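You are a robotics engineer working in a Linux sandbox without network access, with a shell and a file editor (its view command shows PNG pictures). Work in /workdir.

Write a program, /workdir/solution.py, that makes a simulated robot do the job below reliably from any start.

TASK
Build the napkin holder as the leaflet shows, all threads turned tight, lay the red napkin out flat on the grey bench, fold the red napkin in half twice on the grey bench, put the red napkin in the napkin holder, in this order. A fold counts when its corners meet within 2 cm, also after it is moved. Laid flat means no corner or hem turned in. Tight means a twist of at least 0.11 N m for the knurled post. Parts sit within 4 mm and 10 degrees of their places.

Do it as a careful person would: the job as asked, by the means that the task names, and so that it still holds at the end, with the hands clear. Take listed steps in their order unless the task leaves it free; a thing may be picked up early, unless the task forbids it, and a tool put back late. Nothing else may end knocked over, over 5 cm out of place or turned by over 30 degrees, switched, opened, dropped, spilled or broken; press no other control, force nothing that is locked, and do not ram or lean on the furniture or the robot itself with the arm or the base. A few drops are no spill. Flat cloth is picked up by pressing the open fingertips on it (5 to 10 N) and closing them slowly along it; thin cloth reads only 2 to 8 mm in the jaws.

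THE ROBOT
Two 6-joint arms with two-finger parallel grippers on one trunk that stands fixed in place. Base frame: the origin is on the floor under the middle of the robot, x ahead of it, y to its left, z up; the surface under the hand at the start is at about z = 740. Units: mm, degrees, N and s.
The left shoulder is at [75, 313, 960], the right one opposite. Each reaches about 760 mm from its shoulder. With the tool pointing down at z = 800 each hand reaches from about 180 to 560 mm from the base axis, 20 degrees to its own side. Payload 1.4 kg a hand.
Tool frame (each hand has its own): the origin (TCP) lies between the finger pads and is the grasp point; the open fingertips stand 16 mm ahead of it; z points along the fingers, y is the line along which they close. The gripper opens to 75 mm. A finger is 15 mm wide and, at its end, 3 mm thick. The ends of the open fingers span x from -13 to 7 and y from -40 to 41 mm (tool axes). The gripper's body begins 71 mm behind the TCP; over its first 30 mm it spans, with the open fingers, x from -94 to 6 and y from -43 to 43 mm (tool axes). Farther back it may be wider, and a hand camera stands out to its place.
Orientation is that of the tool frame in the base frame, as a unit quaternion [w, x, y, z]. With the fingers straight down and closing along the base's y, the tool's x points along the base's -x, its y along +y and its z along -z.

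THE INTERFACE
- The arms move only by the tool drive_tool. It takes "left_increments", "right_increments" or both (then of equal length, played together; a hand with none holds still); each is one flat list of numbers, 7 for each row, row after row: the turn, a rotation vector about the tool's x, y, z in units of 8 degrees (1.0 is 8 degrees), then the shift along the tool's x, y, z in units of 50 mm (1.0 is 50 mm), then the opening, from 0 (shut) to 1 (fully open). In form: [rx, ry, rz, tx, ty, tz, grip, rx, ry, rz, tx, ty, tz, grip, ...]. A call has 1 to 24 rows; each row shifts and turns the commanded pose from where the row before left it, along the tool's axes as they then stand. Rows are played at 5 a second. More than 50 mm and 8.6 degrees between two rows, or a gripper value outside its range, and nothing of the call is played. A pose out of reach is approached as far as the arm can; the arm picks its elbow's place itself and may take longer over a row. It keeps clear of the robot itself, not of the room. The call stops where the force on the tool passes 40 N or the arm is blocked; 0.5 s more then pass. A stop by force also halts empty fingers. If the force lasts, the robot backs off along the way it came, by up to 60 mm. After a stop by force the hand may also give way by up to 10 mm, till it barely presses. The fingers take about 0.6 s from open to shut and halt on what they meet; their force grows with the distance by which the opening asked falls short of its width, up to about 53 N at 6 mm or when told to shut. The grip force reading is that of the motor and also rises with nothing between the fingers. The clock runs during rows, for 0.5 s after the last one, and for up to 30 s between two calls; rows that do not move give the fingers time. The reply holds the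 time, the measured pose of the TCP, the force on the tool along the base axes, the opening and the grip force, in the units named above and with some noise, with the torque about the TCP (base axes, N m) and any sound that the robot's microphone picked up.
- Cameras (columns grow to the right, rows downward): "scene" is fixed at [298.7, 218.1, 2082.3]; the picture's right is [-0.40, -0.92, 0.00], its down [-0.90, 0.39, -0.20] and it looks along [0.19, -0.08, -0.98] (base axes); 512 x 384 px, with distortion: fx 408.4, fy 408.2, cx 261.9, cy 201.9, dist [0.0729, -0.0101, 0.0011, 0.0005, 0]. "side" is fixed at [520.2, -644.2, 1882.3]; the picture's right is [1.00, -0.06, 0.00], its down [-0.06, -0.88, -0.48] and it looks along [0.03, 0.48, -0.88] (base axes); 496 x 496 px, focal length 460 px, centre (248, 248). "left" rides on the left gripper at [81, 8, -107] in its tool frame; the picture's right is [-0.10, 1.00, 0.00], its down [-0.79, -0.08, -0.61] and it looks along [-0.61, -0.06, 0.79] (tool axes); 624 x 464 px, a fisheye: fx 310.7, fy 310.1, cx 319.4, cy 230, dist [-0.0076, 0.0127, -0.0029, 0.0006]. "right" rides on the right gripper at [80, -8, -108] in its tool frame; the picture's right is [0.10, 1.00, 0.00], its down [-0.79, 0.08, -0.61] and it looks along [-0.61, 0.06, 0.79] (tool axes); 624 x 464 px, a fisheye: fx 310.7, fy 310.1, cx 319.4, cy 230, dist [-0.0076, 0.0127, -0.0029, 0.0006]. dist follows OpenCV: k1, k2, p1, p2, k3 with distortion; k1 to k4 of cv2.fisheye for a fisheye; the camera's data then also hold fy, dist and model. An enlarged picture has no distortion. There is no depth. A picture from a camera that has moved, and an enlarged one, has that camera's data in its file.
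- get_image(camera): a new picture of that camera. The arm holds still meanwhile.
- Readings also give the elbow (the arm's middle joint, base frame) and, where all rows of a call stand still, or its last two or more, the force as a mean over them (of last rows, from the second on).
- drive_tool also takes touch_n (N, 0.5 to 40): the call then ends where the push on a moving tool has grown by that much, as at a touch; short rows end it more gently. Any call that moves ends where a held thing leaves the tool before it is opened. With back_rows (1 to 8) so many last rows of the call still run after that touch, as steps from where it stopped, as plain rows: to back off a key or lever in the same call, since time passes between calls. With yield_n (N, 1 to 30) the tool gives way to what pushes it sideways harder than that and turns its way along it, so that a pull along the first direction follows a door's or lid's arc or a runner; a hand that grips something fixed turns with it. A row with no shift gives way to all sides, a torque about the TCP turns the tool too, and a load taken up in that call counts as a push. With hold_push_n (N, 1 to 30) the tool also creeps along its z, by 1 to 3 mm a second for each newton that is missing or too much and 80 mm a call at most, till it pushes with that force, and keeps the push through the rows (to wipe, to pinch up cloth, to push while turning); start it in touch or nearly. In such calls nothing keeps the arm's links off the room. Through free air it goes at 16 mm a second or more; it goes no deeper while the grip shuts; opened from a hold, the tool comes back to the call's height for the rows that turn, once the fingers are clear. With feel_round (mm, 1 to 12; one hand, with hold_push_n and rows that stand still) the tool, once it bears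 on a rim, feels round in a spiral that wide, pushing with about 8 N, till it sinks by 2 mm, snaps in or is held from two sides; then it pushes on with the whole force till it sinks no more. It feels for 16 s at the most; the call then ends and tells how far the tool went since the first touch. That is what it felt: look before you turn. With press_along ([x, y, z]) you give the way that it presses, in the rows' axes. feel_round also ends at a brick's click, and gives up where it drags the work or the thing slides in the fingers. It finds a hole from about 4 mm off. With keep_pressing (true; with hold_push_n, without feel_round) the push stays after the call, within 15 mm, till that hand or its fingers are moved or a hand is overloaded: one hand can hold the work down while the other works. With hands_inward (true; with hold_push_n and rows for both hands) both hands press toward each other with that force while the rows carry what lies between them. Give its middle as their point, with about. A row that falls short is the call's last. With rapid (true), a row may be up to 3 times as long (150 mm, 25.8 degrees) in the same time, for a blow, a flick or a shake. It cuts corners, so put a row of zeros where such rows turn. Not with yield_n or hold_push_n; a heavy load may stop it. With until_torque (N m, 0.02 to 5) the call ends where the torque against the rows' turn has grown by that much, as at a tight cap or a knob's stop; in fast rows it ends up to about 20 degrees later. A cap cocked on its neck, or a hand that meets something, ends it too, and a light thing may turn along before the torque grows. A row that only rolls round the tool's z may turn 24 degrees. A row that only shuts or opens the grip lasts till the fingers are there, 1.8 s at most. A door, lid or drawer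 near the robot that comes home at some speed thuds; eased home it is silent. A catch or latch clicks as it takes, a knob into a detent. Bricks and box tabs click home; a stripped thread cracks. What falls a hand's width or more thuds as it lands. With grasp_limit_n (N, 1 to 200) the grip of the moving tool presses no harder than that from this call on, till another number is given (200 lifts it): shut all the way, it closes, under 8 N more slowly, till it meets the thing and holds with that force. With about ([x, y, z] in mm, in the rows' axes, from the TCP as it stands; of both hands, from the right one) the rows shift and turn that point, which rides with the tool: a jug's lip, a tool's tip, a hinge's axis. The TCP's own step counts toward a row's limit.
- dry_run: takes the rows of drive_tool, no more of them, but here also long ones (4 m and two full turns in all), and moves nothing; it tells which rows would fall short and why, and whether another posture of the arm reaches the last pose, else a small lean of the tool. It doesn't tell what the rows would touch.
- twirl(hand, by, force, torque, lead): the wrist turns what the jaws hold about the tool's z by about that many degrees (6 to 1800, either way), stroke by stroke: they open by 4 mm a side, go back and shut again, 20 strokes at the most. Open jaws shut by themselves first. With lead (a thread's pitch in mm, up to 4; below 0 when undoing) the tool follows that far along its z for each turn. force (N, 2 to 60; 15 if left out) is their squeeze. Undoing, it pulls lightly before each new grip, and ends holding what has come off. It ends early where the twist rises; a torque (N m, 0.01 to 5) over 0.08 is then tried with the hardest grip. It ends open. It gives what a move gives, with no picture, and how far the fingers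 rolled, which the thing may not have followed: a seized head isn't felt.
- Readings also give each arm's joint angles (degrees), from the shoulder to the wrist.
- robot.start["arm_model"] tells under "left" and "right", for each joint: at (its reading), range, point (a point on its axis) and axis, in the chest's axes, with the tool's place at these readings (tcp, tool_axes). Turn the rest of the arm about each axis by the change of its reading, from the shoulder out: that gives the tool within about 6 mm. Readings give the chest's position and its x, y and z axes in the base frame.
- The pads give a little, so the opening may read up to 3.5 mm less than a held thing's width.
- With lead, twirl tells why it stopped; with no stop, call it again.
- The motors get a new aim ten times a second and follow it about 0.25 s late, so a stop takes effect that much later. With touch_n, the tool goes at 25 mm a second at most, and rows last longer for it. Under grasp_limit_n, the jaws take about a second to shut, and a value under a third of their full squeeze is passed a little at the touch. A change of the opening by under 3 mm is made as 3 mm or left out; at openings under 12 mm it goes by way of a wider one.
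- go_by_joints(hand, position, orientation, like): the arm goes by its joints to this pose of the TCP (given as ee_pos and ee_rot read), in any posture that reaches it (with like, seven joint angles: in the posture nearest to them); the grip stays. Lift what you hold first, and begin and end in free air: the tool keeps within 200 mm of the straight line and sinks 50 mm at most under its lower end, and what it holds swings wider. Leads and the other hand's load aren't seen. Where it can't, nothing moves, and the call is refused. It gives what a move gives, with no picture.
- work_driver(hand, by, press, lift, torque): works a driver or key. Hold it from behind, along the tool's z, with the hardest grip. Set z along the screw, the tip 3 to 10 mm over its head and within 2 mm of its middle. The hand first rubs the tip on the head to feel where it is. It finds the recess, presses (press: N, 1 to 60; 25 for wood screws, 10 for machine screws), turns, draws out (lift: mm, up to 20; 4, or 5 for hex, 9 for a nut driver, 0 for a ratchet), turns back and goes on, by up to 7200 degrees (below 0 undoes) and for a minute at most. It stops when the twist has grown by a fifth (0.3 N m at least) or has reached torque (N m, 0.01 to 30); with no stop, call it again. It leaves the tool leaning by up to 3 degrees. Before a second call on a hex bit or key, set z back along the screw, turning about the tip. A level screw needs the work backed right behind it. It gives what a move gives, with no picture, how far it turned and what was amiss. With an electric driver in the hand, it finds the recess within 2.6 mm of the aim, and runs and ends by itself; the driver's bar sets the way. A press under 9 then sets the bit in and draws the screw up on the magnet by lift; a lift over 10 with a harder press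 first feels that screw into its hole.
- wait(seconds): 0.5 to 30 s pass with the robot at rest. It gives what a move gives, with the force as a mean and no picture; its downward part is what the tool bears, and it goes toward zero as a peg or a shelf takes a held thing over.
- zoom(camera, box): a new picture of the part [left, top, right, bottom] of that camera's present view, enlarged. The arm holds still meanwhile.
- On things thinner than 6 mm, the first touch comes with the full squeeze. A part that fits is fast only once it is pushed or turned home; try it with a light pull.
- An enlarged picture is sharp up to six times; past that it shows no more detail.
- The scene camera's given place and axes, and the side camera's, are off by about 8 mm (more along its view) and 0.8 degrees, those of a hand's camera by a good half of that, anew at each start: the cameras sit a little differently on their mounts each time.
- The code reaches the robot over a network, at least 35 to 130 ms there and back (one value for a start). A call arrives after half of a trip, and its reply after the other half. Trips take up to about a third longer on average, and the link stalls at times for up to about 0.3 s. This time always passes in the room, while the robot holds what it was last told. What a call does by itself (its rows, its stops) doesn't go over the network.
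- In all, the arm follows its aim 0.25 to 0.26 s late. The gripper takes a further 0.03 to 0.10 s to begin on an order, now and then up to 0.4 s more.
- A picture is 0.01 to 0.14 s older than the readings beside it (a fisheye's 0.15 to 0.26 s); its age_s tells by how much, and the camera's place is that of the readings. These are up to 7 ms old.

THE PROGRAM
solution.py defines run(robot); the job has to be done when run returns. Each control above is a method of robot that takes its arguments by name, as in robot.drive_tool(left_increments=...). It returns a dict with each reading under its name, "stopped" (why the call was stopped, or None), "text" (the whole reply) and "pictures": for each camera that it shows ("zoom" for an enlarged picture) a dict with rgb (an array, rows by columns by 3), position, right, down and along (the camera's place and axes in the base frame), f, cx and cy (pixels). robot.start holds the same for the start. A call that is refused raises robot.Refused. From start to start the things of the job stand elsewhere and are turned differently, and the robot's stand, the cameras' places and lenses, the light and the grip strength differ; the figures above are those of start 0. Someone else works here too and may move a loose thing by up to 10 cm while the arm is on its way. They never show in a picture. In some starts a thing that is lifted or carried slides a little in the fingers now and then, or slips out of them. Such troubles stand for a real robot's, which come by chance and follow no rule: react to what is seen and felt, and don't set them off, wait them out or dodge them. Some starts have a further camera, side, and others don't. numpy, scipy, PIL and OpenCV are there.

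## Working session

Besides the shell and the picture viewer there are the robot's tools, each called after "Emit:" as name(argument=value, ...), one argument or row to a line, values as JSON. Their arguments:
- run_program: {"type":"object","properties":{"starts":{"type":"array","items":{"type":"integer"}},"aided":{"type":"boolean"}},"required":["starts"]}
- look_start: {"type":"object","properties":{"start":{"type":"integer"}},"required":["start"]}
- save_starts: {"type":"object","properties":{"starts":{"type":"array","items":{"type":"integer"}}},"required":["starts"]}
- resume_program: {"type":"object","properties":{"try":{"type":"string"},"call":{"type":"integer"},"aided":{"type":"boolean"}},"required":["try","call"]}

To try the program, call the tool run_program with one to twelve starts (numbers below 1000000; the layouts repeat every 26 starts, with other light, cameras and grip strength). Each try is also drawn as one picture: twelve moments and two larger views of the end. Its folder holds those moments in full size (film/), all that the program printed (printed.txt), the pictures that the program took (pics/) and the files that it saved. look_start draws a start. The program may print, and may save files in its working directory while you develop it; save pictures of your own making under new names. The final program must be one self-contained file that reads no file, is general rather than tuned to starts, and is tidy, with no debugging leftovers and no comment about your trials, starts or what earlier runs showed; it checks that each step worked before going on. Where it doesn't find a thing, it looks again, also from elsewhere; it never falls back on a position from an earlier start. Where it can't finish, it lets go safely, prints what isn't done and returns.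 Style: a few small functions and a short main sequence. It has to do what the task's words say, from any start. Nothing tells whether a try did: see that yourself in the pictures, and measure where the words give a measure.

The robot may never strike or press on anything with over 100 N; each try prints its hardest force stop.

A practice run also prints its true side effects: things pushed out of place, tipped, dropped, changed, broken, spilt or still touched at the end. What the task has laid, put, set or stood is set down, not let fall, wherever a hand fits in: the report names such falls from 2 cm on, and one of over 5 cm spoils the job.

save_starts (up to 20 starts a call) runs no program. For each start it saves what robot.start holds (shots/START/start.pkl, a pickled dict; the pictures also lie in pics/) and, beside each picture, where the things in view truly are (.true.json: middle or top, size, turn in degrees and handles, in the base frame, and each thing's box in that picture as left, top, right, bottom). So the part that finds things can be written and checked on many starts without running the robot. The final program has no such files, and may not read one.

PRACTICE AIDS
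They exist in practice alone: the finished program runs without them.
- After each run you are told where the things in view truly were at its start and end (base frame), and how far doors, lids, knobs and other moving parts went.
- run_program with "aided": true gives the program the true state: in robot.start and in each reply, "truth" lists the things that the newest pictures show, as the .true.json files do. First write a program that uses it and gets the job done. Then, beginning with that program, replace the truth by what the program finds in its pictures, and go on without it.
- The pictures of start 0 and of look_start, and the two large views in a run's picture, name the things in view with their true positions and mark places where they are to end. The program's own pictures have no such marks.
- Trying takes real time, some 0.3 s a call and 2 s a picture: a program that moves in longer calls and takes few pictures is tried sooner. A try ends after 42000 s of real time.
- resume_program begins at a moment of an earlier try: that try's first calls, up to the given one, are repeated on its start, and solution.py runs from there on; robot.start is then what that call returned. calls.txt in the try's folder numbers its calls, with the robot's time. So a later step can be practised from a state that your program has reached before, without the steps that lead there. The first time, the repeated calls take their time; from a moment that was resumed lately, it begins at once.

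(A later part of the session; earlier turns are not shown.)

```bash
cd /workdir; cat src/b_robot.py
```

```text
# ---------------------------------------------------------------- moving the arms

JAW_SPAN = 75.0
JOINT_STIFFNESS = np.array([1.2, 1.2, 1.2, 0.3, 0.2, 0.2])  # N m per degree
FLEX = 0.35  # mm per N by which the arm bends beyond its motors


def increments(commands, openings):
    """The rows that lead from each commanded pose to the next."""
    steps = [untwist(inv(a) @ b) for a, b in zip(commands, commands[1:])]
    return [float(v) for step, opening in zip(steps, openings) for v in (*step[3:] / 8, *step[:3] / 50, np.clip(opening / JAW_SPAN, 0, 1))]


class Hand:
    """One arm. Poses are true ones: the motors' readings corrected by `offsets` and `base`."""

    def __init__(self, rig, name, side):
        self.rig, self.name, self.side = rig, name, side
        self.offsets, self.base = np.zeros(6), np.zeros(3)
        self.update(rig.robot.start)
        self.command = self.read.copy()
        self.opening = self.width
        self.mount = inv(self.read) @ View(rig.robot.start["pictures"][name]).pose
        self.part = self.grip = self.grasp = None

    def update(self, reply):
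        w, x, y, z = reply[self.name + "_ee_rot"]
        self.read = pose(reply[self.name + "_ee_pos"], Rotation.from_quat([x, y, z, w]).as_matrix())
        self.width, self.squeeze = reply[self.name + "_grip_width"], reply[self.name + "_grasp_force"]
        self.force = np.array(reply.get(self.name + "_mean force", reply[self.name + "_wrist_force"]))

    def true(self, read):
        q = inverse(self.side, read)
        return moved(forward(self.side, q + self.offsets) @ inv(forward(self.side, q)) @ read, self.base)

    def motors(self, tool):
        """What the motors read at one or many true poses."""
        q = self.joints(tool)
        return forward(self.side, q) @ inv(forward(self.side, q + self.offsets)) @ moved(tool, -self.base)

    def joints(self, tools):
        """Motor angles for one or many true poses."""
        tools = np.array(tools)
        tools[..., :3, 3] -= self.base
        return inverse(self.side, tools) - self.offsets

    def slack(self, tools):
        return joint_slack(self.joints(tools))

    @property
    def pose(self):
        return self.true(self.read)

    @property
    def aim(self):
        return self.true(self.command)

    def line(self, goal, step=45.0, start=None):
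        """Poses along the straight way to the goal."""
        start = self.aim if start is None else start
        length, angle = apart(start, goal)
        count = int(max(1, np.ceil(length / step), np.ceil(angle / 7.5)))
        return [blend(start, goal, (i + 1) / count) for i in range(count)]

    def arc(self, goal, start=None):
        """Poses along the way on which all joints turn evenly."""
        start = self.aim if start is None else start
        q0, q1 = self.joints(start), self.joints(goal)
        count = max(2, int(np.abs(q1 - q0).max() / 7))
        while True:
            path = [moved(forward(self.side, q + self.offsets), self.base) for q in np.linspace(q0, q1, count + 1)]
            steps = np.array([apart(a, b) for a, b in zip(path, path[1:])]).max(0) / [45, 7.5]
            if steps.max() <= 1:
                return path[1:]
            count = max(count + 1, int(count * steps.max()))

    def commands(self, tools):
        """The commanded pose as it stands, and as it has to be for each of some true poses."""
        require(self.slack(tools).min() > -8, f"the {self.name} hand cannot reach {at(tools[-1]).round()}")
        return [self.command, *self.motors(np.array(tools))]

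    def command_after(self, commands, reply):
        """Where a call leaves the commanded pose: after a stop, at the measured one; after a row that fell short, as far on as the rows got."""
        short = re.search(r"(\w+) hand out of reach.*?\(row (\d+):.*?short by ([\d.]+) mm and ([\d.]+) deg", reply["text"])
        if reply["stopped"] or not short and "hand out of reach" in reply["text"]:
            return self.read.copy()
        if not short:
            return commands[-1]
        before, goal = commands[int(short[2]) - 1:][:2]
        lack, step = np.array([(float(short[3]), float(short[4])), apart(before, goal)]) * (1, 3)
        return blend(goal, before, min(1.0, lack @ step / (step @ step + 1e-6)) * (short[1] == self.name))

    def catch_up(self, leeway=(28, 6)):
        """In free air, take the measured pose for the commanded one, if they are farther apart than soft joints explain."""
        if np.any(np.array(apart(self.command, self.read)) > leeway):
            self.command = self.read.copy()

    def follow(self, poses, opening=None, **options):
        opening = self.opening if opening is None else opening
        return self.rig.drive({self: [(p, opening) for p in poses]}, **options)

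    def go(self, goal, step=45.0, opening=None, **options):
        return self.follow(self.line(goal, step), opening, **options)

    def jaws(self, opening, **options):
        """Set the opening and give the fingers time."""
        self.follow([self.aim] * 2, opening, **options)
        return self.width

    def settle(self, goal, within=1.0, tries=5):
        return self.rig.settle({self: goal}, within, tries)

    def corrected(self, goal, gain=0.8, most=18.0):
        """The aim that should bring the soft joints from where they rest to the goal."""
        q = self.joints(self.aim) + gain * (self.joints(goal) - self.joints(self.pose))
        aim = moved(forward(self.side, q + self.offsets), self.base) if joint_slack(q) > 0 else goal
        return aim if apart(aim, goal)[0] < most else goal

    def pushing(self, tool, force, point=(0, 0, 0)):
        """The aim that makes the soft joints bear on something at this pose with a force at a point of the tool."""
        q = self.joints(tool) + self.offsets
        ways = [carry(forward(self.side, q + 0.01 * e) - forward(self.side, q), point) for e in np.eye(6)]
        torques = np.array(ways) @ force / np.radians(0.01) / 1000
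        return moved(forward(self.side, q + torques / JOINT_STIFFNESS), self.base)

    def picture(self):
        return self.mounted(self.rig.picture(self.name))

    def mounted(self, view):
        view.hand, view.tool, view.width = self, self.pose, self.width
        view.pose = view.tool @ self.mount
        return view


class Rig:
    """The robot with both hands and its cameras."""

    def __init__(self, robot):
        self.robot = robot
        self.left, self.right = Hand(self, "left", 1), Hand(self, "right", -1)
        self.hands = (self.left, self.right)
        self.scene_pose = View(robot.start["pictures"]["scene"]).pose
        self.heard, self.loose = "", 0

    def other(self, hand):
        return self.left if hand is self.right else self.right

    def update(self, reply):
        for hand in self.hands:
            hand.update(reply)
            if hand.part is not None:
                hand.part.pose = hand.pose @ hand.grasp
        self.reply, sounds = reply, reply.get("heard") or ""
        self.heard += sounds
        self.loose = max(0, self.loose + sounds.count("pop") - sounds.count("snap"))
        return reply

    def drive(self, paths, **options):
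        """Play (pose, opening) pairs for one or both hands; returns why they were cut short, if they were."""
        count = max(len(path) for path in paths.values())
        paths = {hand: [(hand.aim, None)] + path + path[-1:] * (count - len(path)) for hand, path in paths.items()}
        longest = np.array([47.0, 8.1]) * (3 if options.get("rapid") else 1)
        cuts = np.max([[np.ceil(apart(a, b) / longest + 1e-6).max() for (a, _), (b, _) in zip(path, path[1:])] for path in paths.values()], 0)
        paths = {hand: [(blend(a, b, (i + 1) / n), opening) for (a, _), (b, opening), n in zip(path, path[1:], cuts) for i in range(int(n))]
                 for hand, path in paths.items()}
        for first in range(0, int(cuts.sum()), 24):
            commands = {hand: hand.commands([tool for tool, _ in path[first:first + 24]]) for hand, path in paths.items()}
            openings = {hand: [opening for _, opening in path[first:first + 24]] for hand, path in paths.items()}
            reply = self.update(self.robot.drive_tool(**{hand.name + "_increments": increments(commands[hand], openings[hand]) for hand in paths}, **options))
            for hand in paths:
                hand.command, hand.opening = hand.command_after(commands[hand], reply), openings[hand][-1]
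            if reply["stopped"] or "hand out of reach" in reply["text"]:
                return reply["stopped"] or "out of reach"
        return None

    def settle(self, goals, within=1.0, tries=5):
        """Correct the aims till the hands rest at their goals."""
        for _ in range(tries):
            off = {hand: goal for hand, goal in goals.items()
                   if np.any(np.array(apart(hand.pose, goal)) > [within, 0.5 * within])}
            if not off:
                break
            self.drive({hand: [(p, hand.opening) for p in hand.line(hand.corrected(goal))] for hand, goal in off.items()})

    def picture(self, camera):
        return View(self.robot.get_image(camera=camera)["pictures"][camera])

    def overview(self):
        view = self.picture("scene")
        view.pose = self.scene_pose
        return view

    def zoom(self, view, points, least=80):
        """An enlarged picture of the part of a view that holds the points."""
        pixels = np.clip(view.project(points), 0, view.size)
        half = np.maximum(np.ptp(pixels, axis=0) / 2 + 6, least / 2 * view.size / view.size.max())
        half = np.minimum(half, view.size / 2)
        middle = np.clip((pixels.min(0) + pixels.max(0)) / 2, half, view.size - half)
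        corners = [int(round(v)) for v in np.r_[middle - half, middle + half]]
        camera = view.hand.name if view.hand else "scene"
        near = View(self.robot.zoom(camera=camera, box=corners)["pictures"]["zoom"])
        near.pose, near.hand, near.tool, near.width = view.pose, view.hand, view.tool, view.width
        return near
```

```bash
cd /workdir/dev; ./t.sh 3 500 172_start104 140 151-156; cat tr.py; cd ..; grep -n "PLATE" -B1 -A3 src/a_zshapes.py | head -60; grep -n "^PLATE" -A6 src/e_parts.py
```

```text
# tr.py RUN_start first last : fingertip, width, force per call
from util import *
import re,sys
np.set_printoptions(precision=1,suppress=True,linewidth=200)
run,a,b=sys.argv[1],int(sys.argv[2]),int(sys.argv[3])
C=calls(run); k=max(int(x) for x in re.findall(r'call (\d+)\]',open(f'/workdir/runs/{run}/log.txt').read()) if int(x)<=a)
room=ck(run,k); rig=room.rig
for i in range(a,b+1):
    nm,arg,r=C[i]
    if 'left_ee_pos' not in r or nm in('get_image','zoom'): continue
    s=f'{i} {nm[:5]} {[len(v)//7 for v in arg.values() if isinstance(v,list)][:1]}'
    for h in rig.hands:
        h.update(r); s+=f' | {carry(h.pose,FINGERTIPS)} w{h.width} g{h.squeeze:.0f} F{h.force.round()}'
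    t=[t for t in r.get('truth',[]) if t['name']=='red napkin']
    print(s,'STOP' if r['stopped'] else '', r.get('heard') or '')
```

View /workdir/a.png

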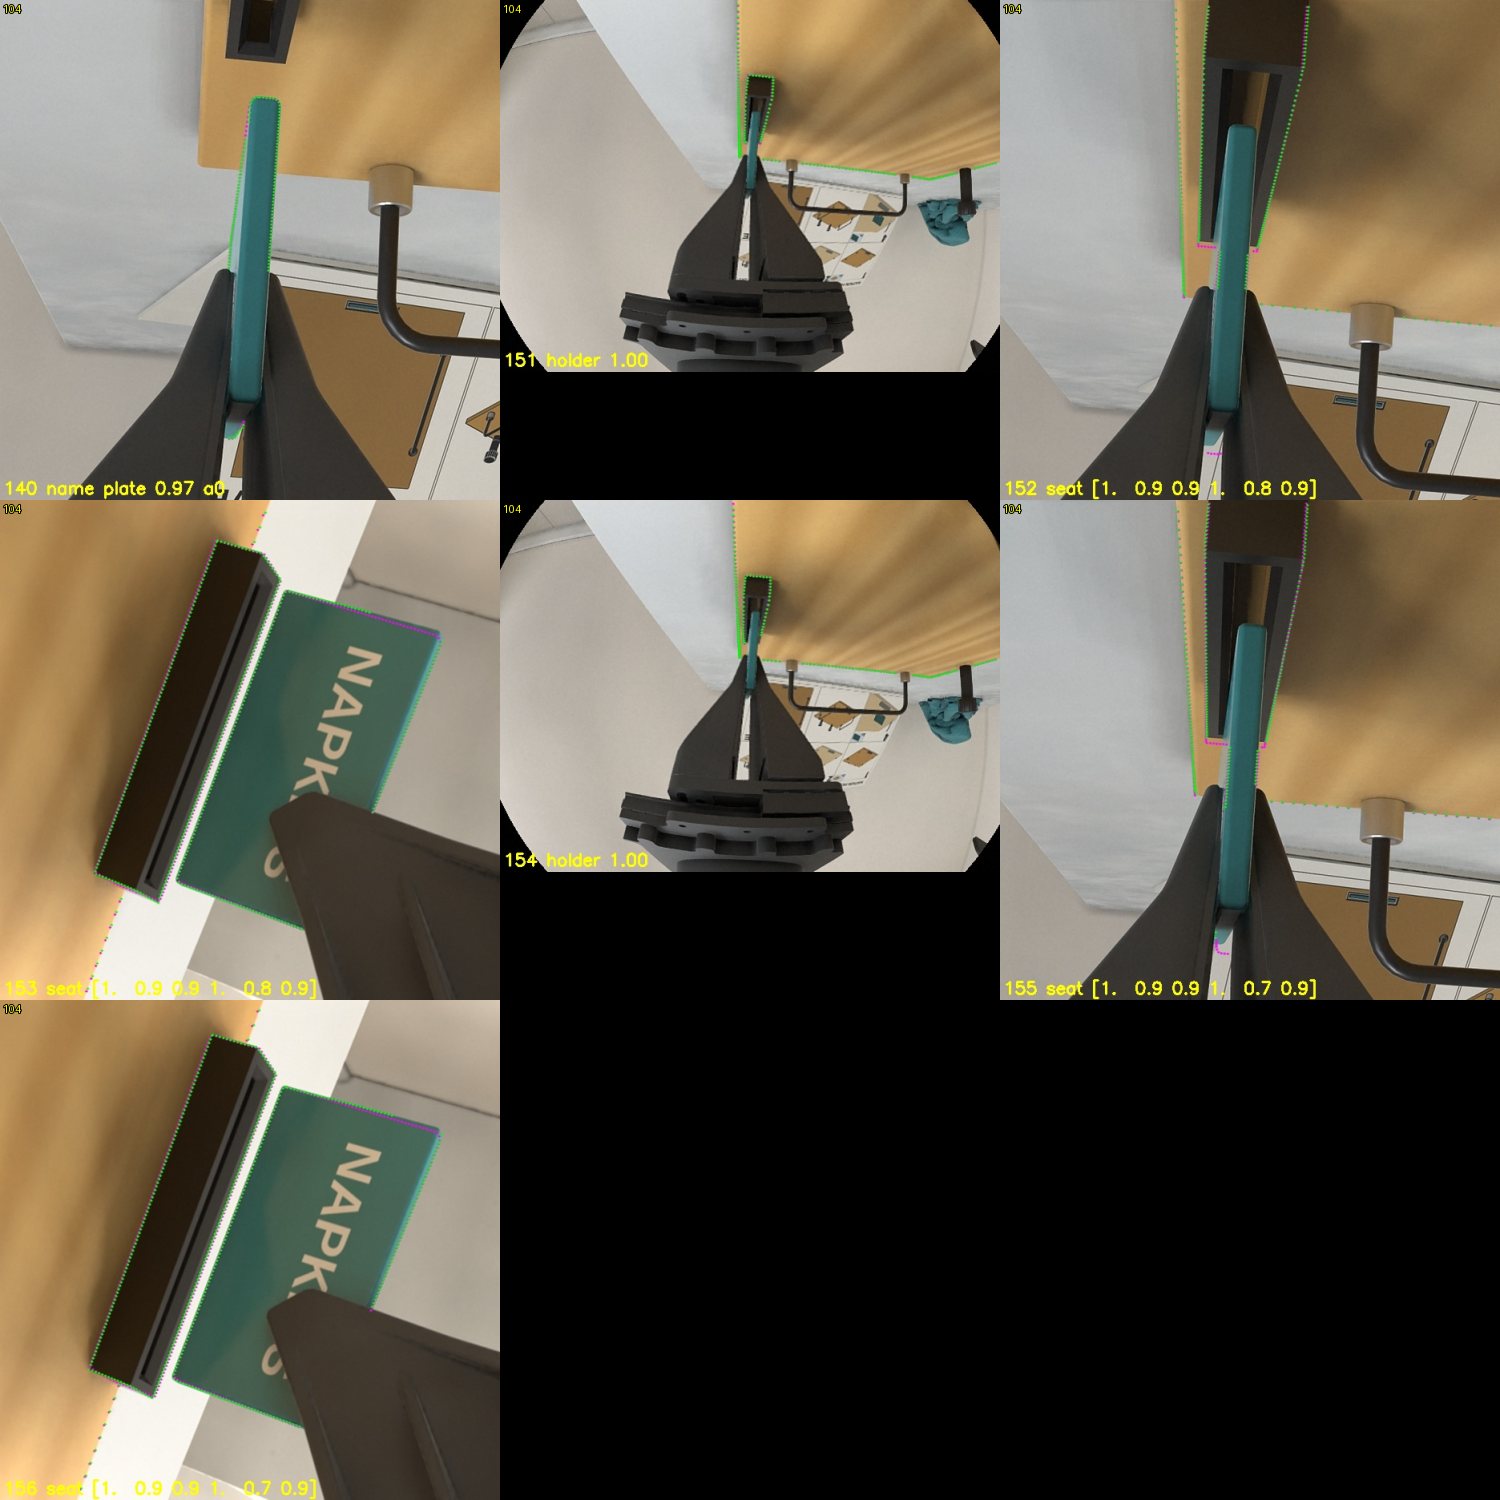

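```bash
cd /workdir/dev; cat > plt.py <<'E'
from util import *
import re,sys
np.set_printoptions(precision=1,suppress=True,linewidth=220)
run,a,b,name=sys.argv[1],int(sys.argv[2]),int(sys.argv[3]),sys.argv[4]
C=calls(run); k=max(int(x) for x in re.findall(r'call (\d+)\]',open(f'/workdir/runs/{run}/log.txt').read()) if int(x)<=a)
room=ck(run,k); rig=room.rig; h=rig.right
for i in range(k+1,b+1):
    nm,arg,r=C[i]
    if nm!='drive_tool' or not arg.get('right_increments'): continue
    for row in np.reshape(arg['right_increments'],(-1,7)): h.command=h.command@twist(np.r_[row[3:6]*50,row[:3]*8])
    h.update(r)
    if r['stopped']: h.command=h.read.copy()
    if i<a: continue
    t=[t for t in r.get('truth',[]) if t['name']==name and 'centre' in t]
    t=min(t,key=lambda t:norm(t['centre']-at(h.pose)))['centre'] if t else None
    print(i,len(arg['right_increments'])//7,'aim',at(h.aim),'pose',at(h.pose),'dq',h.joints(h.aim)-h.joints(h.pose),'F',h.force,'true',t, 'q',h.joints(h.pose).round() if i%8==0 else '')
E
../py plt.py 172_start104 556 600 "name plate"
```

```text
556 1 aim [ 429.5 -425.7  809. ] pose [ 429.6 -426.8  806. ] dq [ 0.3 -0.8  0.4 -0.2  0.6  0.5] F [ 0.3 -0.3  1. ] true [444.0, -429.0, 789.0] q 
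557 1 aim [ 429.8 -425.4  809.9] pose [ 430.1 -426.4  807.6] dq [ 0.2 -0.6  0.4 -0.1  0.4  0.4] F [ 1.8 -1.2  0.5] true [444.0, -429.0, 790.0] q 
562 1 aim [ 430.2 -427.   803.9] pose [ 430.9 -428.2  803.1] dq [ 0.4 -0.4  0.5 -0.3  0.8  0.6] F [-2.   0.6  1.7] true [445.0, -430.0, 786.0] q 
563 1 aim [ 429.7 -426.1  804.6] pose [ 431.3 -427.5  803.2] dq [ 0.4 -0.7  0.8 -0.4  0.9  0.7] F [ 1.3 -1.1  1.3] true [445.0, -431.0, 786.0] q 
564 1 aim [ 428.8 -425.8  805.1] pose [ 429.2 -427.4  802.2] dq [ 0.5 -0.9  0.6 -0.2  1.   0.8] F [ 2.  -0.3 -0.3] true [443.0, -431.0, 785.0] q 
565 1 aim [ 429.5 -425.5  806.6] pose [ 430.2 -426.4  803.6] dq [ 0.4 -0.9  0.5 -0.1  0.9  0.7] F [0.7 0.  0.6] true [444.0, -430.0, 786.0] q 
566 1 aim [ 429.5 -426.   806.9] pose [ 430.2 -426.4  803.5] dq [ 0.3 -1.   0.5  0.   0.8  0.6] F [ 0.  -1.   0.7] true [444.0, -430.0, 786.0] q 
567 1 aim [ 429.5 -426.5  807.3] pose [ 430.  -426.9  803.5] dq [ 0.3 -1.   0.4  0.2  0.7  0.5] F [-0.1 -0.9  0.4] true [444.0, -430.0, 786.0] q 
568 6 aim [ 416.8 -422.1  780.8] pose [ 435.1 -429.1  800.2] dq [0.3 1.5 1.5 1.1 1.2 0.5] F [-2.4  0.6  8.8] true [450.0, -433.0, 785.0] q [-25.  22. 138. -22.  74. -18.]
569 1 aim [ 429.5 -426.5  813.3] pose [ 427.  -427.9  808. ] dq [ 0.6 -1.   0.2 -0.2  0.8  0.6] F [ 4.4  0.2 -0.3] true [441.0, -430.0, 790.0] q 
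570 1 aim [ 430.2 -427.   807.4] pose [ 429.2 -428.2  807.5] dq [ 0.3  0.   0.1 -0.4  0.4  0.2] F [-1.4  0.9  1.1] true [444.0, -431.0, 790.0] q 
571 1 aim [ 431.  -426.1  807.4] pose [ 430.3 -428.1  806.8] dq [ 0.5 -0.2  0.4 -0.7  0.6  0.5] F [-1.   0.8  1.3] true [444.0, -431.0, 790.0] q 
572 1 aim [ 430.9 -425.3  807.9] pose [ 431.1 -426.8  806.9] dq [ 0.4 -0.4  0.7 -1.   0.6  0.6] F [ 0.5 -0.1 -0.3] true [445.0, -430.0, 790.0] q 
573 1 aim [ 430.2 -425.5  808.3] pose [ 430.9 -427.2  807. ] dq [ 0.4 -0.6  1.  -1.2  0.7  0.8] F [ 1.8 -0.6 -0.2] true [445.0, -430.0, 790.0] q 
578 1 aim [ 430.3 -427.4  803.8] pose [ 431.2 -426.9  803.9] dq [-0.1 -0.1  0.3 -0.4  0.1  0.3] F [-4.4  1.4 -0.3] true [445.0, -430.0, 787.0] q 
579 1 aim [ 429.7 -427.8  803.8] pose [ 431.5 -428.4  804.7] dq [ 0.  -0.1  0.7 -0.9  0.3  0.6] F [-0.3  0.1  0.1] true [446.0, -430.0, 787.0] q 
580 1 aim [ 428.8 -427.   803.1] pose [ 431.6 -428.8  804.7] dq [ 0.2 -0.2  0.9 -0.7  0.5  0.5] F [-0.1  0.1  0.3] true [446.0, -431.0, 788.0] q 
581 1 aim [ 427.7 -425.9  802.4] pose [ 428.5 -426.6  802.6] dq [ 0.2 -0.2  0.8 -1.1  0.6  0.5] F [ 0.7 -0.7  0.1] true [443.0, -429.0, 785.0] q 
582 1 aim [ 429.2 -426.5  803.4] pose [ 429.5 -426.9  802.9] dq [ 0.3 -0.3  0.9 -1.4  0.8  0.6] F [-1.4  0.4  0.7] true [444.0, -430.0, 786.0] q 
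583 1 aim [ 429.9 -427.   804.2] pose [ 432.5 -428.4  805.3] dq [ 0.3 -0.3  0.6 -0.2  0.7  0.4] F [ 2.6 -1.   0. ] true [447.0, -432.0, 788.0] q 
584 6 aim [ 417.3 -422.6  777.8] pose [ 438.  -430.6  800.4] dq [0.2 1.9 1.4 1.8 1.  0.4] F [-2.4  0.1  8.9] true [453.0, -434.0, 785.0] q [-25.  22. 138. -23.  74. -17.]
585 1 aim [ 429.9 -427.   810.2] pose [ 429.1 -426.2  803.1] dq [ 0.2 -1.5  0.2  0.5  0.6  0.3] F [ 2.1 -0.6 -0.3] true [443.0, -429.0, 785.0] q 
586 1 aim [ 427.3 -427.5  803.9] pose [ 428.1 -427.2  802.7] dq [-0.1 -0.4  0.3 -0.1  0.1 -0. ] F [-1.5  1.4  1.2] true [443.0, -429.0, 785.0] q 
587 1 aim [ 426.7 -427.8  804.8] pose [ 427.2 -428.5  802.3] dq [ 0.1 -0.7  0.7 -0.6  0.2  0.1] F [-0.4  0.6 -0.4] true [441.0, -430.0, 785.0] q 
588 1 aim [ 426.8 -427.   806. ] pose [ 427.8 -427.6  802.9] dq [ 0.1 -0.9  0.6 -0.2  0.2  0.3] F [ 2.8 -1.2  0.7] true [442.0, -430.0, 785.0] q 
589 1 aim [ 426.4 -426.9  806.7] pose [ 427.4 -428.   803.3] dq [ 0.3 -1.   0.6  0.   0.6  0.5] F [ 0.7 -1.1  0.4] true [442.0, -430.0, 786.0] q 
590 1 aim [ 426.3 -426.4  807.1] pose [ 427.3 -427.6  805.4] dq [ 0.3 -0.6  0.6 -0.3  0.5  0.4] F [ 2.  -0.4  0.5] true [441.0, -431.0, 788.0] q 
591 1 aim [ 426.4 -426.4  805.9] pose [ 427.1 -427.6  804.9] dq [ 0.3 -0.4  0.6 -0.6  0.4  0.5] F [-2.2  1.3  1.6] true [441.0, -431.0, 788.0] q 
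592 6 aim [ 413.9 -422.   779.7] pose [ 433.6 -430.7  800.5] dq [0.3 1.6 1.4 1.7 1.1 0.5] F [-1.6 -0.7  9.6] true [449.0, -434.0, 785.0] q [-25.  21. 138. -22.  73. -18.]
593 1 aim [ 426.4 -426.4  811.9] pose [ 425.1 -425.1  807.1] dq [ 0.1 -0.9  0.2 -0.1  0.6  0.5] F [ 0.2 -0.6 -0.5] true [439.0, -429.0, 789.0] q 
594 1 aim [ 433.3 -427.3  803.8] pose [ 433.7 -427.3  803.6] dq [ 0.1 -0.1  0.2 -0.2  0.3  0.4] F [-4.8  2.6  1.2] true [448.0, -430.0, 787.0] q 
595 1 aim [ 433.1 -427.3  804. ] pose [ 434.  -426.8  803.8] dq [-0.  -0.2  0.3 -0.4  0.4  0.6] F [-1.2 -0.2 -0.7] true [448.0, -430.0, 787.0] q 
596 1 aim [ 432.6 -427.7  804.1] pose [ 433.8 -427.   803.8] dq [-0.1 -0.2  0.4 -0.5  0.4  0.7] F [-0.2  0.   0.7] true [448.0, -430.0, 787.0] q 
597 1 aim [ 432.3 -427.9  804.1] pose [ 433.1 -428.4  803.9] dq [ 0.1 -0.2  0.5 -0.6  0.4  0.7] F [-2.   1.2  0.2] true [448.0, -430.0, 787.0] q 
598 1 aim [ 432.4 -427.   804.1] pose [ 433.4 -427.9  804. ] dq [ 0.1 -0.3  0.6 -0.7  0.4  0.7] F [-3.9  3.2  0.3] true [448.0, -430.0, 787.0] q 
599 1 aim [ 432.3 -426.5  803.9] pose [ 433.7 -427.1  803.9] dq [ 0.1 -0.3  0.7 -0.9  0.4  0.7] F [0.3 0.3 0.1] true [448.0, -430.0, 787.0] q 
600 6 aim [ 419.7 -422.2  777.5] pose [ 440.5 -431.8  800.4] dq [0.4 1.8 1.7 1.4 1.2 0.8] F [0.6 0.4 6.8] true [457.0, -434.0, 785.0] q [-25.  22. 136. -22.  73. -18.]
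```

```bash
cd /workdir; for r in 170 171 172; do for f in runs/${r}_start*/log.txt; do echo -n "$(basename $(dirname $f) | sed s/_start/_/): "; grep "   push " $f | awk '{k=($2=="name")?"N":($2=="post"?"P":"R"); printf "%s", k}'; echo; done; done | cut -c1-90
```

```text
170_167: PPRRRN
170_60: PPRRRRRRRRRRN
170_69: PPRRNN
170_76: PP
170_79: PPRRRRRNRRRR
170_82: PPRRRNNNNNNNN
170_84: PPRRRRRRRRN
170_88: PPPPPPPPRRN
170_91: PPRRRRRRRRRRRRRRRN
170_92: PPPPRRRRRRRRRRRN
170_97: PPRRN
170_98: PPRRRRRN
171_101: PPRRN
171_102: P
171_105: PPRRRRRRRRRRRRRRRRRRRRRRRRRRRRR
171_123: PPRRRRRRRRNN
171_124: PPPPPPPPPRRN
171_56: PPRRN
171_65: PPRRN
171_66: PPRRRRRRRN
171_76: PP
171_86: PPRRRRNNNNNNNNNNNNNNNNNNNNNNNNNN
171_90: PPPPPRRRRRRRRN
171_95: PPRRRN
172_100: P
172_102: PPPRRRNNNNNNNN
172_104: PPRRRRNNNNNNNNNNNNNNNNNNNNNNNNNNNNNNNNNNNNNNNNNNNNNNNN
172_105: PPRRN
172_109: PPRRRNN
172_111: PPRRNN
172_113: PPRRNN
172_119: PPRRRRRRRRRRRRRRRRRRNN
172_123: PPRRN
172_128: PPPRRNN
172_86: PPRRNN
172_90: PPRRN
```

```bash
cd /workdir; for s in 172_start119 170_start91 170_start92 171_start123; do echo $s; grep "   push rail\|snap" runs/$s/log.txt | grep -v press | cut -c1-100 | sed 's/  */ /g' | head -18; done; for s in 170_start88 171_start124 171_start90 172_start100; do echo $s; grep "   push post" runs/$s/log.txt | cut -c1-130 | sed 's/  */ /g'; done; for s in 172_start102 170_start82 ; do echo $s; grep "   push name" runs/$s/log.txt | cut -c1-100 | sed 's/  */ /g'; done
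```

```text
172_start119
 push rail 0 [-2.4 1.3 11.6 0.4 0.6 -0.1] [ 0.8 -1.1 4.3] 13.2 err [-0.5 -4.7 0.6] tilt 1/0
 push rail 1 [-3.4 3.7 12.1 0.3 1. -0.3] [-3.4 0.6 6.1] 14.3 err [-1.1 -6.9 1.1] tilt 1/1
 push rail 2 [-3.1 0.6 9.7 0.4 1.1 1.4] [-8.5 2.6 3.7] 11.0 err [ 1. -3.1 -0.3] tilt 1/1
 push rail 3 [-3.9 -0. 10.2 0.4 0.5 1.2] [-9.4 2.9 4.4] 11.7 err [ 1.5 -3.8 -1.8] tilt 1/2
 push rail 4 [-5.2 0.6 12.1 0.3 1. -1.1] [ 8.1 -3.2 4.4] 13.7 err [ 0.9 -4.5 1.3] tilt 1/1
 push rail 5 [-3.8 3. 11.2 0.4 1.4 -1.3] [ 0.6 -0.1 5.4] 13.1 err [ 0. -5.5 0.2] tilt 2/1
 push rail 6 [-5.3 6. 11.6 0.5 1.3 -0.3] [1. 0.9 6.4] 13.9 err [-0. -5.6 0.7] tilt 2/0
 push rail 7 [-3.5 -2.9 11.7 0.1 0.9 -0.2] [-1.5 -0.1 4.2] 13.2 err [ 0.3 -3.1 1. ] tilt 1/0
 push rail 8 [-3.7 1.6 12.1 0.5 1.3 -0.1] [0.7 0.9 4.9] 13.8 err [-1. -4.7 1.4] tilt 2/1
 push rail 9 [-2.8 4.8 11.9 0.5 1. -0.3] [ 0.9 -0.4 4.5] 13.5 err [-0.4 -5.3 1.4] tilt 1/1
 push rail 10 [-4.8 2.7 11.5 0.3 0.9 0. ] [-1.4 0.6 6.5] 13.8 err [ 1. -4.1 1.1] tilt 1/1
 push rail 11 [-5.9 2.4 12.3 0.1 1.2 -0.1] [ 0.8 -0.5 5.6] 14.3 err [-0. -4.7 1.3] tilt 1/0
 push rail 12 [-5.6 -0.5 12.3 0.4 1.4 0. ] [ 3.1 -1. 5.6] 14.2 err [ 1.4 -3.5 1.7] tilt 2/1
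 push rail 13 [-2.8 -0.6 11.4 0.5 0.5 0. ] [-6.5 1.2 4.4] 12.9 err [ 0.2 -3.8 0.9] tilt 1/0
 push rail 0 [-4.2 0.5 12.8 0.2 1. -0. ] [-1.6 -0.1 5.1] 14.6 err [ 0.2 -5.5 0.1] tilt 1/0
 push rail 1 [-2. 1. 11.8 0.1 0.7 0. ] [0.4 0. 5. ] 13.5 err [-0.7 -6.8 0.2] tilt 1/1
 [717 heard] snap
 push rail 2 [ 1.9 -0.2 0. 0.2 0. 0.9] [3.6 0. 2. ] 0.7 err [-0.9 -5.3 0. ] tilt 1/1
170_start91
 push rail 0 [ 0.1 1.9 11.7 0.5 0.1 -0.1] [-6.9 -0.5 5.8] 13.8 err [-2.2 -2.8 -1.4] tilt 1/1
 [388 heard] snap
 push rail 1 [ 2.3 -0.4 0.3 -0.1 -0.2 -0.2] [-0.4 0.8 1.2] 0.8 err [-2.3 -4. -0.5] tilt 0/0
 push rail 0 [ 0.8 1.7 7.2 0.6 -0.4 0.1] [ 0.8 -0.7 2.6] 8.1 err [ 2.9 -5.3 -2.3] tilt 1/2
 push rail 1 [ 2.3 4.7 9.9 1.2 -0.5 0. ] [ 4.9 -1.3 3.5] 11.2 err [ 2.2 -6.9 -2.3] tilt 2/1
 push rail 2 [ 3.1 2.3 9.1 0.4 -0.1 1. ] [ 1.3 -1.1 5.4] 11.1 err [ 1.8 -6.9 -2. ] tilt 1/0
 push rail 3 [-1.3 3.5 10.8 0.7 -0.1 1.2] [ 7.3 -2.2 3.5] 12.0 err [ 3.3 -4.8 -1.1] tilt 1/0
 push rail 4 [-0.3 2.1 6.7 0.6 -0.2 -1.1] [0.8 0.3 2.9] 7.7 err [ 2.7 -6.4 -1.9] tilt 1/2
 push rail 5 [ 1.3 1.6 9. 0.6 -0.2 -1. ] [-1.7 -0.2 4.8] 10.7 err [ 3. -5.9 -1.9] tilt 1/0
 push rail 6 [-0.5 2.1 10.6 -0.1 0.3 0. ] [-0.8 0.5 7.2] 13.2 err [ 3.3 -6.3 -0.9] tilt 0/2
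 push rail 7 [ 2.9 0.6 9.2 1.1 -0.7 -0.1] [ 1.1 -0.1 3.5] 10.5 err [ 4.2 -6.6 -1. ] tilt 2/2
 push rail 8 [ 4.5 3.4 11.2 0.8 -0.4 -0.2] [-2.8 0.7 4.8] 13.0 err [ 3.2 -7.7 0. ] tilt 1/2
 push rail 9 [ 4.6 2.9 10.5 0.4 -0.5 -0.1] [-8.4 2.2 5.9] 12.7 err [ 3.2 -8.9 -0.1] tilt 1/5
 push rail 10 [ 2.9 5.4 11.3 1. -0.6 0.1] [0.5 0.4 6.5] 13.6 err [ 3.3 -7.9 -0.1] tilt 1/4
 push rail 11 [ 0.7 2.8 10.9 0.7 -0.3 0.1] [ 1.9 -0.9 5.1] 12.7 err [ 2.8 -8.6 1.2] tilt 1/4
 push rail 12 [-0.7 -0.7 -0. 0.2 0.1 -0.2] [-1.8 0. 2.7] 0.9 err [ 2.6 -4.5 0.1] tilt 1/2
 [640 heard] snap
170_start92
 push rail 0 [-0.3 1.2 13.6 0.3 0. -0.1] [ 3.4 -1.2 10.4] 17.2 err [ 2.2 -4.6 0.8] tilt 0/3
 push rail 1 [ 0.2 0.9 13.8 -0. -0. -0.1] [-1.7 1.2 8.1] 16.6 err [ 1.1 -3.7 0.1] tilt 1/6
 push rail 2 [ 1.9 -1.1 10.8 -0.4 0. 1.2] [-0.6 0.2 5.4] 12.7 err [ 0.6 -2.3 0.1] tilt 1/6
 push rail 3 [-1.4 1.4 13.3 0.2 -0. 1.1] [ 1.1 -1.5 9.2] 16.6 err [ 1.5 -3.2 0.7] tilt 0/5
 push rail 4 [-1. -1.7 9.5 -0.5 -0.2 -1. ] [ 1.5 -1. 5.4] 11.4 err [ 1.5 -2.4 0.1] tilt 1/9
 push rail 5 [ 0.8 2. 12.3 0.3 -0.1 -0.9] [ 2. -0.8 5.7] 14.3 err [ 2.3 -1.9 0.5] tilt 0/8
 push rail 6 [ 0.5 4.2 0.8 0.1 -0.1 0.1] [ 2.4 -0.8 2.2] 1.5 err [ 1.6 -1.2 0.1] tilt 0/9
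STORY [a rail does not snap in]
Trying again: a rail does not snap in.
 push rail 0 [ 0.5 -0.2 1. -0.4 0.1 -0.1] [-0.9 0.3 3.3] 2.2 err [ 1.3 -6. -0.2] tilt 1/1
 [604 heard] snap
 push rail 0 [-1.8 2.4 13. 0.4 0.5 -0.2] [ 0.7 -1. 5.4] 14.8 err [ 0.4 -3.4 -1.5] tilt 0/1
 push rail 1 [-1.5 2.7 12.9 0.3 0.5 -0.2] [ 7.5 -0.3 9.2] 16.1 err [ 1. -4.5 -0.7] tilt 0/1
 push rail 2 [ 2.4 0.7 1.1 0. -0.6 0.3] [1.7 0.2 3.7] 2.4 err [-0.8 -3. -1.4] tilt 1/1
 [708 heard] snap
drag [a post slipped out of the le] [a rail does not snap in] BUILT23 1:30 r 2:47 r 3:71 i* 4:71 i* 
171_start123
 push rail 0 [-6.4 1. 11.5 0.2 1.5 -0. ] [ 0.4 -0.8 5.6] 13.5 err [ 4.2 -1.6 -0.2] tilt 2/0
 push rail 1 [-3.8 0.7 11.8 0.2 0.8 -0.3] [-1.2 0.3 5.8] 13.8 err [ 4.5 -1.4 -1. ] tilt 1/1
 push rail 2 [-2.3 1.6 8.4 0.1 0.8 0.7] [3.8 0.5 5. ] 10.2 err [ 6.1 -3.7 -2.1] tilt 1/3
 push rail 3 [-5.3 0.2 11.5 0.2 0.9 1.1] [-0.3 0.3 4.7] 13.2 err [ 4.9 -1.3 -1.3] tilt 1/3
 push rail 4 [-5.6 1. 10.8 0. 1.1 -1.2] [ 0.6 -0.6 5.5] 12.8 err [ 5.1 -2.9 -1.5] tilt 1/2
 push rail 5 [-5.2 0.7 11.4 0.2 1.6 -1.1] [ 0.2 -0.6 4.7] 13.1 err [ 5.1 -2. -1.5] tilt 2/1
 [626 heard] snap
 push rail 6 [ 3. 2.4 -0. -0.2 -0.3 -0.1] [ 0. -0.1 0.1] 0.0 err [ 3.2 -4.2 -0.7] tilt 0/3
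 push rail 0 [-1.6 -0.4 1.9 -0. 0.5 -0.1] [ 0.2 -0.1 0.3] 2.0 err [ 1.8 -2.2 -1.8] tilt 0/0
 [778 heard] snap
 [898 heard] snap
 [928 heard] snap
170_start88
 push post 0 [-3.1 -1.6 8.6 -0.2 0.6 0.2] [0. 0.3 5.9] 10.7 err [ 1.6 -3.3 -2.1] tilt 1/2
 push post 1 [-1. -1.2 9. -0.1 0.3 -0. ] [3.1 0.5 8.3] 11.9 err [ 1.4 -3.4 -2. ] tilt 0/1
 push post 2 [ 2.5 -0. 9. 0.1 0.1 -0. ] [5.2 1.7 7.3] 11.5 err [ 0.9 -3.3 -2. ] tilt 0/1
 push post 3 [ 2.7 1.1 8.6 0. -0.3 0. ] [-2. 0. 7.6] 11.2 err [ 0.9 -3.5 -2.4] tilt 0/1
 push post 4 [-2.9 1. 8.8 -0. 0.4 0. ] [-3.2 0.2 5.2] 10.6 err [ 1.2 -4.1 -1.7] tilt 0/2
 push post 5 [-1.5 -0.6 8.6 -0.2 0.2 -0.2] [-0.7 -0.4 4.5] 10.2 err [ 1. -2.5 -1.9] tilt 0/1
 push post 6 [ 1.4 -2.5 0.7 -0.3 -0.6 -0. ] [-4.7 0. 3.2] 1.8 err [ 0.5 -2.6 -1.8] tilt 1/0
 push post 0 [ 0.5 1.3 1.4 0.6 -0.2 0.2] [-1.3 0.5 3.4] 2.5 err [ 0.7 -3.7 -2.5] tilt 1/0
171_start124
 push post 0 [ 1.8 -0.1 1.8 -0.2 -0.2 -0.1] [ 3. -0.9 4.3] 3.3 err [ 0.5 -5.4 0.6] tilt 0/0
 push post 0 [-1.8 -0.7 8.2 0. 0.4 -0. ] [ 7.1 -2.5 6.2] 10.4 err [ 2.2 -3.5 -1.1] tilt 1/1
 push post 1 [-2.2 -0.3 7.7 -0. 0.3 -0.1] [-0.6 -1.6 7.1] 10.2 err [ 1.7 -3.2 -1.3] tilt 1/1
 push post 2 [-1.9 0.3 7.6 -0. 0.7 -0.3] [-3.8 0.9 3.1] 8.7 err [ 2.1 -3.7 -1.4] tilt 1/1
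 push post 3 [-0.1 1.4 7.7 -0.1 0.4 -0.1] [ 2.7 -0.1 6.8] 10.0 err [ 1.3 -4.4 -1.3] tilt 1/1
 push post 4 [-1.2 1.2 7.2 0.2 0.1 0.1] [-0.7 0.5 6. ] 9.3 err [ 2.1 -2.6 -1.6] tilt 0/1
 push post 5 [-4.1 -0.6 7.4 -0.1 0.5 -0.1] [ 2.3 -0.9 4.9] 9.2 err [ 2.1 -3.5 -1.3] tilt 1/1
 push post 6 [-5. -3. 7.2 -0.1 0.7 -0.1] [-2.6 0.1 3.6] 8.5 err [ 2.4 -2.2 -1.5] tilt 1/1
 push post 7 [ 1.5 -4. 0.2 -0.4 -0. 0.4] [0.4 0. 1.6] 0.7 err [ 1.9 -2.5 -0.8] tilt 1/0
171_start90
 push post 0 [ 1.2 -1. 12.1 0.1 -0.1 0.2] [ 5.7 -2. 6.4] 14.3 err [-3. -3.5 1.7] tilt 0/0
 push post 1 [-1.1 -1.5 11.7 -0.2 -0.1 0.1] [3. 0.6 7.6] 14.3 err [-3.6 -5.6 1.4] tilt 0/1
 push post 2 [ 2.4 0.7 3.6 -0. -0.3 -0.3] [-1.7 -0.3 2.5] 4.5 err [-3.5 -3.8 1.4] tilt 0/0
 push post 0 [-1.6 0.1 11.1 -0.1 0.6 0.2] [ 0.9 -0.1 7.1] 13.6 err [-0.3 -5.1 -2.3] tilt 0/1
 push post 1 [ 1.1 -1.5 2.7 -0.3 -0.2 0.1] [0.7 0.7 4.3] 4.2 err [-0.5 -4.9 -2.2] tilt 0/0
172_start100
 push post 0 [ 3. 5.3 -2.9 1. -0.8 0.1] [-0.3 0.1 2. ] -2.2 err [-0.5 -9. -3.2] tilt 1/13
172_start102
 push name plate 0 [ 1.9 -0.3 11.5 -0.2 0.4 0.3] [-2.6 -0.5 17.5] 17.6 err [ -8.7 -17.9 2.9] t
 push name plate 1 [ 1.6 -0.2 11.7 -0.4 -0.3 0. ] [-3.5 0.1 21.7] 19.3 err [ -9.2 -17.4 3.1] t
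 push name plate 2 [ 1. 2.9 11.5 -0.1 0.6 0.3] [-1.7 1.3 17.8] 17.7 err [ -9.2 -18.3 2.9] t
 push name plate 3 [ 3.8 -6.3 12.3 -1.7 -0.5 0.5] [-2. 1.9 18.2] 18.6 err [ -9.5 -17.1 2.7] t
 push name plate 4 [ 0.7 5.2 11.7 -0.7 -0.1 0.3] [-1.4 -0.7 18.7] 18.2 err [ -9.5 -13.6 5.1] t
 push name plate 5 [ 1.7 -11. 12.3 -2.1 0.4 0.7] [-1. 3.1 15.2] 17.7 err [ -9.4 -14.4 
 push name plate 6 [ 3.8 -4.2 12.1 -1.7 -0.2 1. ] [-2.7 3.5 18.2] 18.4 err [-10. -13.8 4.5] t
 push name plate 7 [-0.7 -0.1 2.1 -0.1 -0.2 -0. ] [-1. 0.2 4.6] 3.7 err [-10.1 -11.3 6. ] ti
170_start82
 push name plate 0 [ 3. -1.8 11.2 -0.2 0.3 0.4] [-6.6 1. 23.8] 19.5 err [-2.5 -4.2 -0. ] tilt
 push name plate 1 [ 0.9 0.1 11. -0.4 0.4 0.8] [-1.8 -0.1 21.3] 18.4 err [-2.3 -4.3 0.1] tilt
 push name plate 2 [ 0.3 3. 10.8 -0. 0.3 0.6] [-3.7 1.4 18.5] 17.3 err [-2.9 -3.9 -0. ] tilt
 push name plate 3 [ 2.2 -4.3 10.9 -0.7 -0.3 0.4] [-4.2 -0.5 18.6] 17.4 err [-2.9 -4. 0. ] tilt
 push name plate 4 [-0.7 6.4 10. -0. 0.9 0.3] [-3.4 0.9 23.3] 18.2 err [-4.3 -2.8 -1.5] tilt
 push name plate 5 [ 2.8 -8.2 11.5 -0.5 0.2 0.8] [-2.9 0.4 22.4] 19.3 err [-3.4 -2.3 -0. ] tilt
 push name plate 6 [ 3.9 -1.8 11.5 -0.3 0.3 0.7] [-3.5 0.3 20.9] 18.8 err [-3.4 -2.9 -0.1] tilt
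 push name plate 7 [-2.2 -0.4 0.9 0.1 -0.3 0.4] [-1.4 -1.1 0.5] 1.1 err [-3.5 -3.8 -0.1] tilt 
```

```bash
cd /workdir; grep -n "" runs/172_start100/log.txt | sed -n '25,100p' | cut -c1-150
```

```text
25:STORY drag
26:   drag [-131.    73.    29.9] [ 483.3 -284.8  740. ] -147.23785643647193 [ 406.2 -374.3  740. ] -178.10174667079187
27:   t22 holder 1.00
28:   dragged True [ 405.5 -373.9  740. ] -178.4372418427257
29:   t23 holder 0.96
30:   sighted [ 408.6 -363.7  740. ] 179.89867266568007
31:   pick left 6.937446031223791 348 29.6
32:   t24 post 0.98 a0
33:       err [-1.4  3.4 -1.1] tilt 84/84
34:   pick left 7.359298913987066 348 29.6
35:   t25 post 0.92 a0
36:[checkpoint fit a post: call 112]
37:   meeting 27.734501278016978 0
38:   t26 post 0.51 a7
39:   t27 post 0.63 a7
40:   t28 post 0.58 a7
41:STORY [the right hand does not see ]
42:Trying again: the right hand does not see the post.
43:[checkpoint fit a post: call 119]
44:   t29 0.95
45:   t30 1.00
46:   t31 post 0.70 a7
47:   meeting 33.51328858004962 23
48:   t32 post 0.64 a7
49:   t33 post 0.65 a7
50:       err [-5.6  3.6  7.6] tilt 51/34
51:[checkpoint fit a post: call 142]
52:   t34 post 0.25 a2
53:   t35 post 0.33 a7
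54:STORY [a post has shifted in the ri]
55:Trying again: a post has shifted in the right hand.
56:[checkpoint fit a post: call 147]
57:   t36 0.95
58:   t37 1.00
59:   t38 post 0.29 a2
60:   t39 post 0.54 a7
61:   t40 post 0.27 a2
62:   t41 post 0.41 a7
63:   t42 holder 0.99
64:   t43 seat [1.  0.8 0.8 0.7 0.4 0.9]
65:   t44 seat [1.  0.8 0.8 0.7 0.4 0.9]
66:   seen [ 8.8 -2.7 25.  -3.1 -6.4 -0.4] E [-4.2 -2.8 -1.3] tilt 7/22
67:   t45 holder 1.00
68:   t46 seat [0.9 0.8 0.9 0.8 0.4 0.9]
69:   t47 seat [0.9 0.8 0.9 0.8 0.4 0.9]
70:   seen [ 2.6  0.2 14.1  0.1 -2.  -0.2] E [-3.9 -2.4 -2. ] tilt 2/16
71:   push post 0 [ 3.   5.3 -2.9  1.  -0.8  0.1] [-0.3  0.1  2. ] -2.2 err [-0.5 -9.  -3.2] tilt 1/13
72:   [186 heard] thud, thud, thud
73:STORY [a post came off its stud]
74:Trying again: a post came off its stud.
75:[checkpoint fit a post: call 190]
76:   t48 0.94
77:   t49 1.00
78:   t50 post 0.00 a2
79:   t51 post 0.00 a2
80:   t52 post 0.00 a2
81:   t53 post 0.00 a2
82:   t54 post 0.00 a2
83:   t55 post 0.10 a2
84:   t56 post 0.15 a2
85:   t57 post 0.05 a2
86:   t58 post 0.05 a2
87:   t59 post 0.00 a2
88:   t60 post 0.00 a2
89:   t61 post 0.02 a2
90:   t62 post 0.00 a2
91:   t63 post 0.00 a2
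92:   t64 post 0.09 a2
93:   t65 post 0.38 a7
94:STORY [a post is nowhere to be seen]
95:Trying again: a post is nowhere to be seen.
96:[checkpoint fit a post: call 239]
97:   t66 0.94
98:   t67 1.00
99:   t68 post 0.00 a2
100:   t69 post 0.00 a2
```

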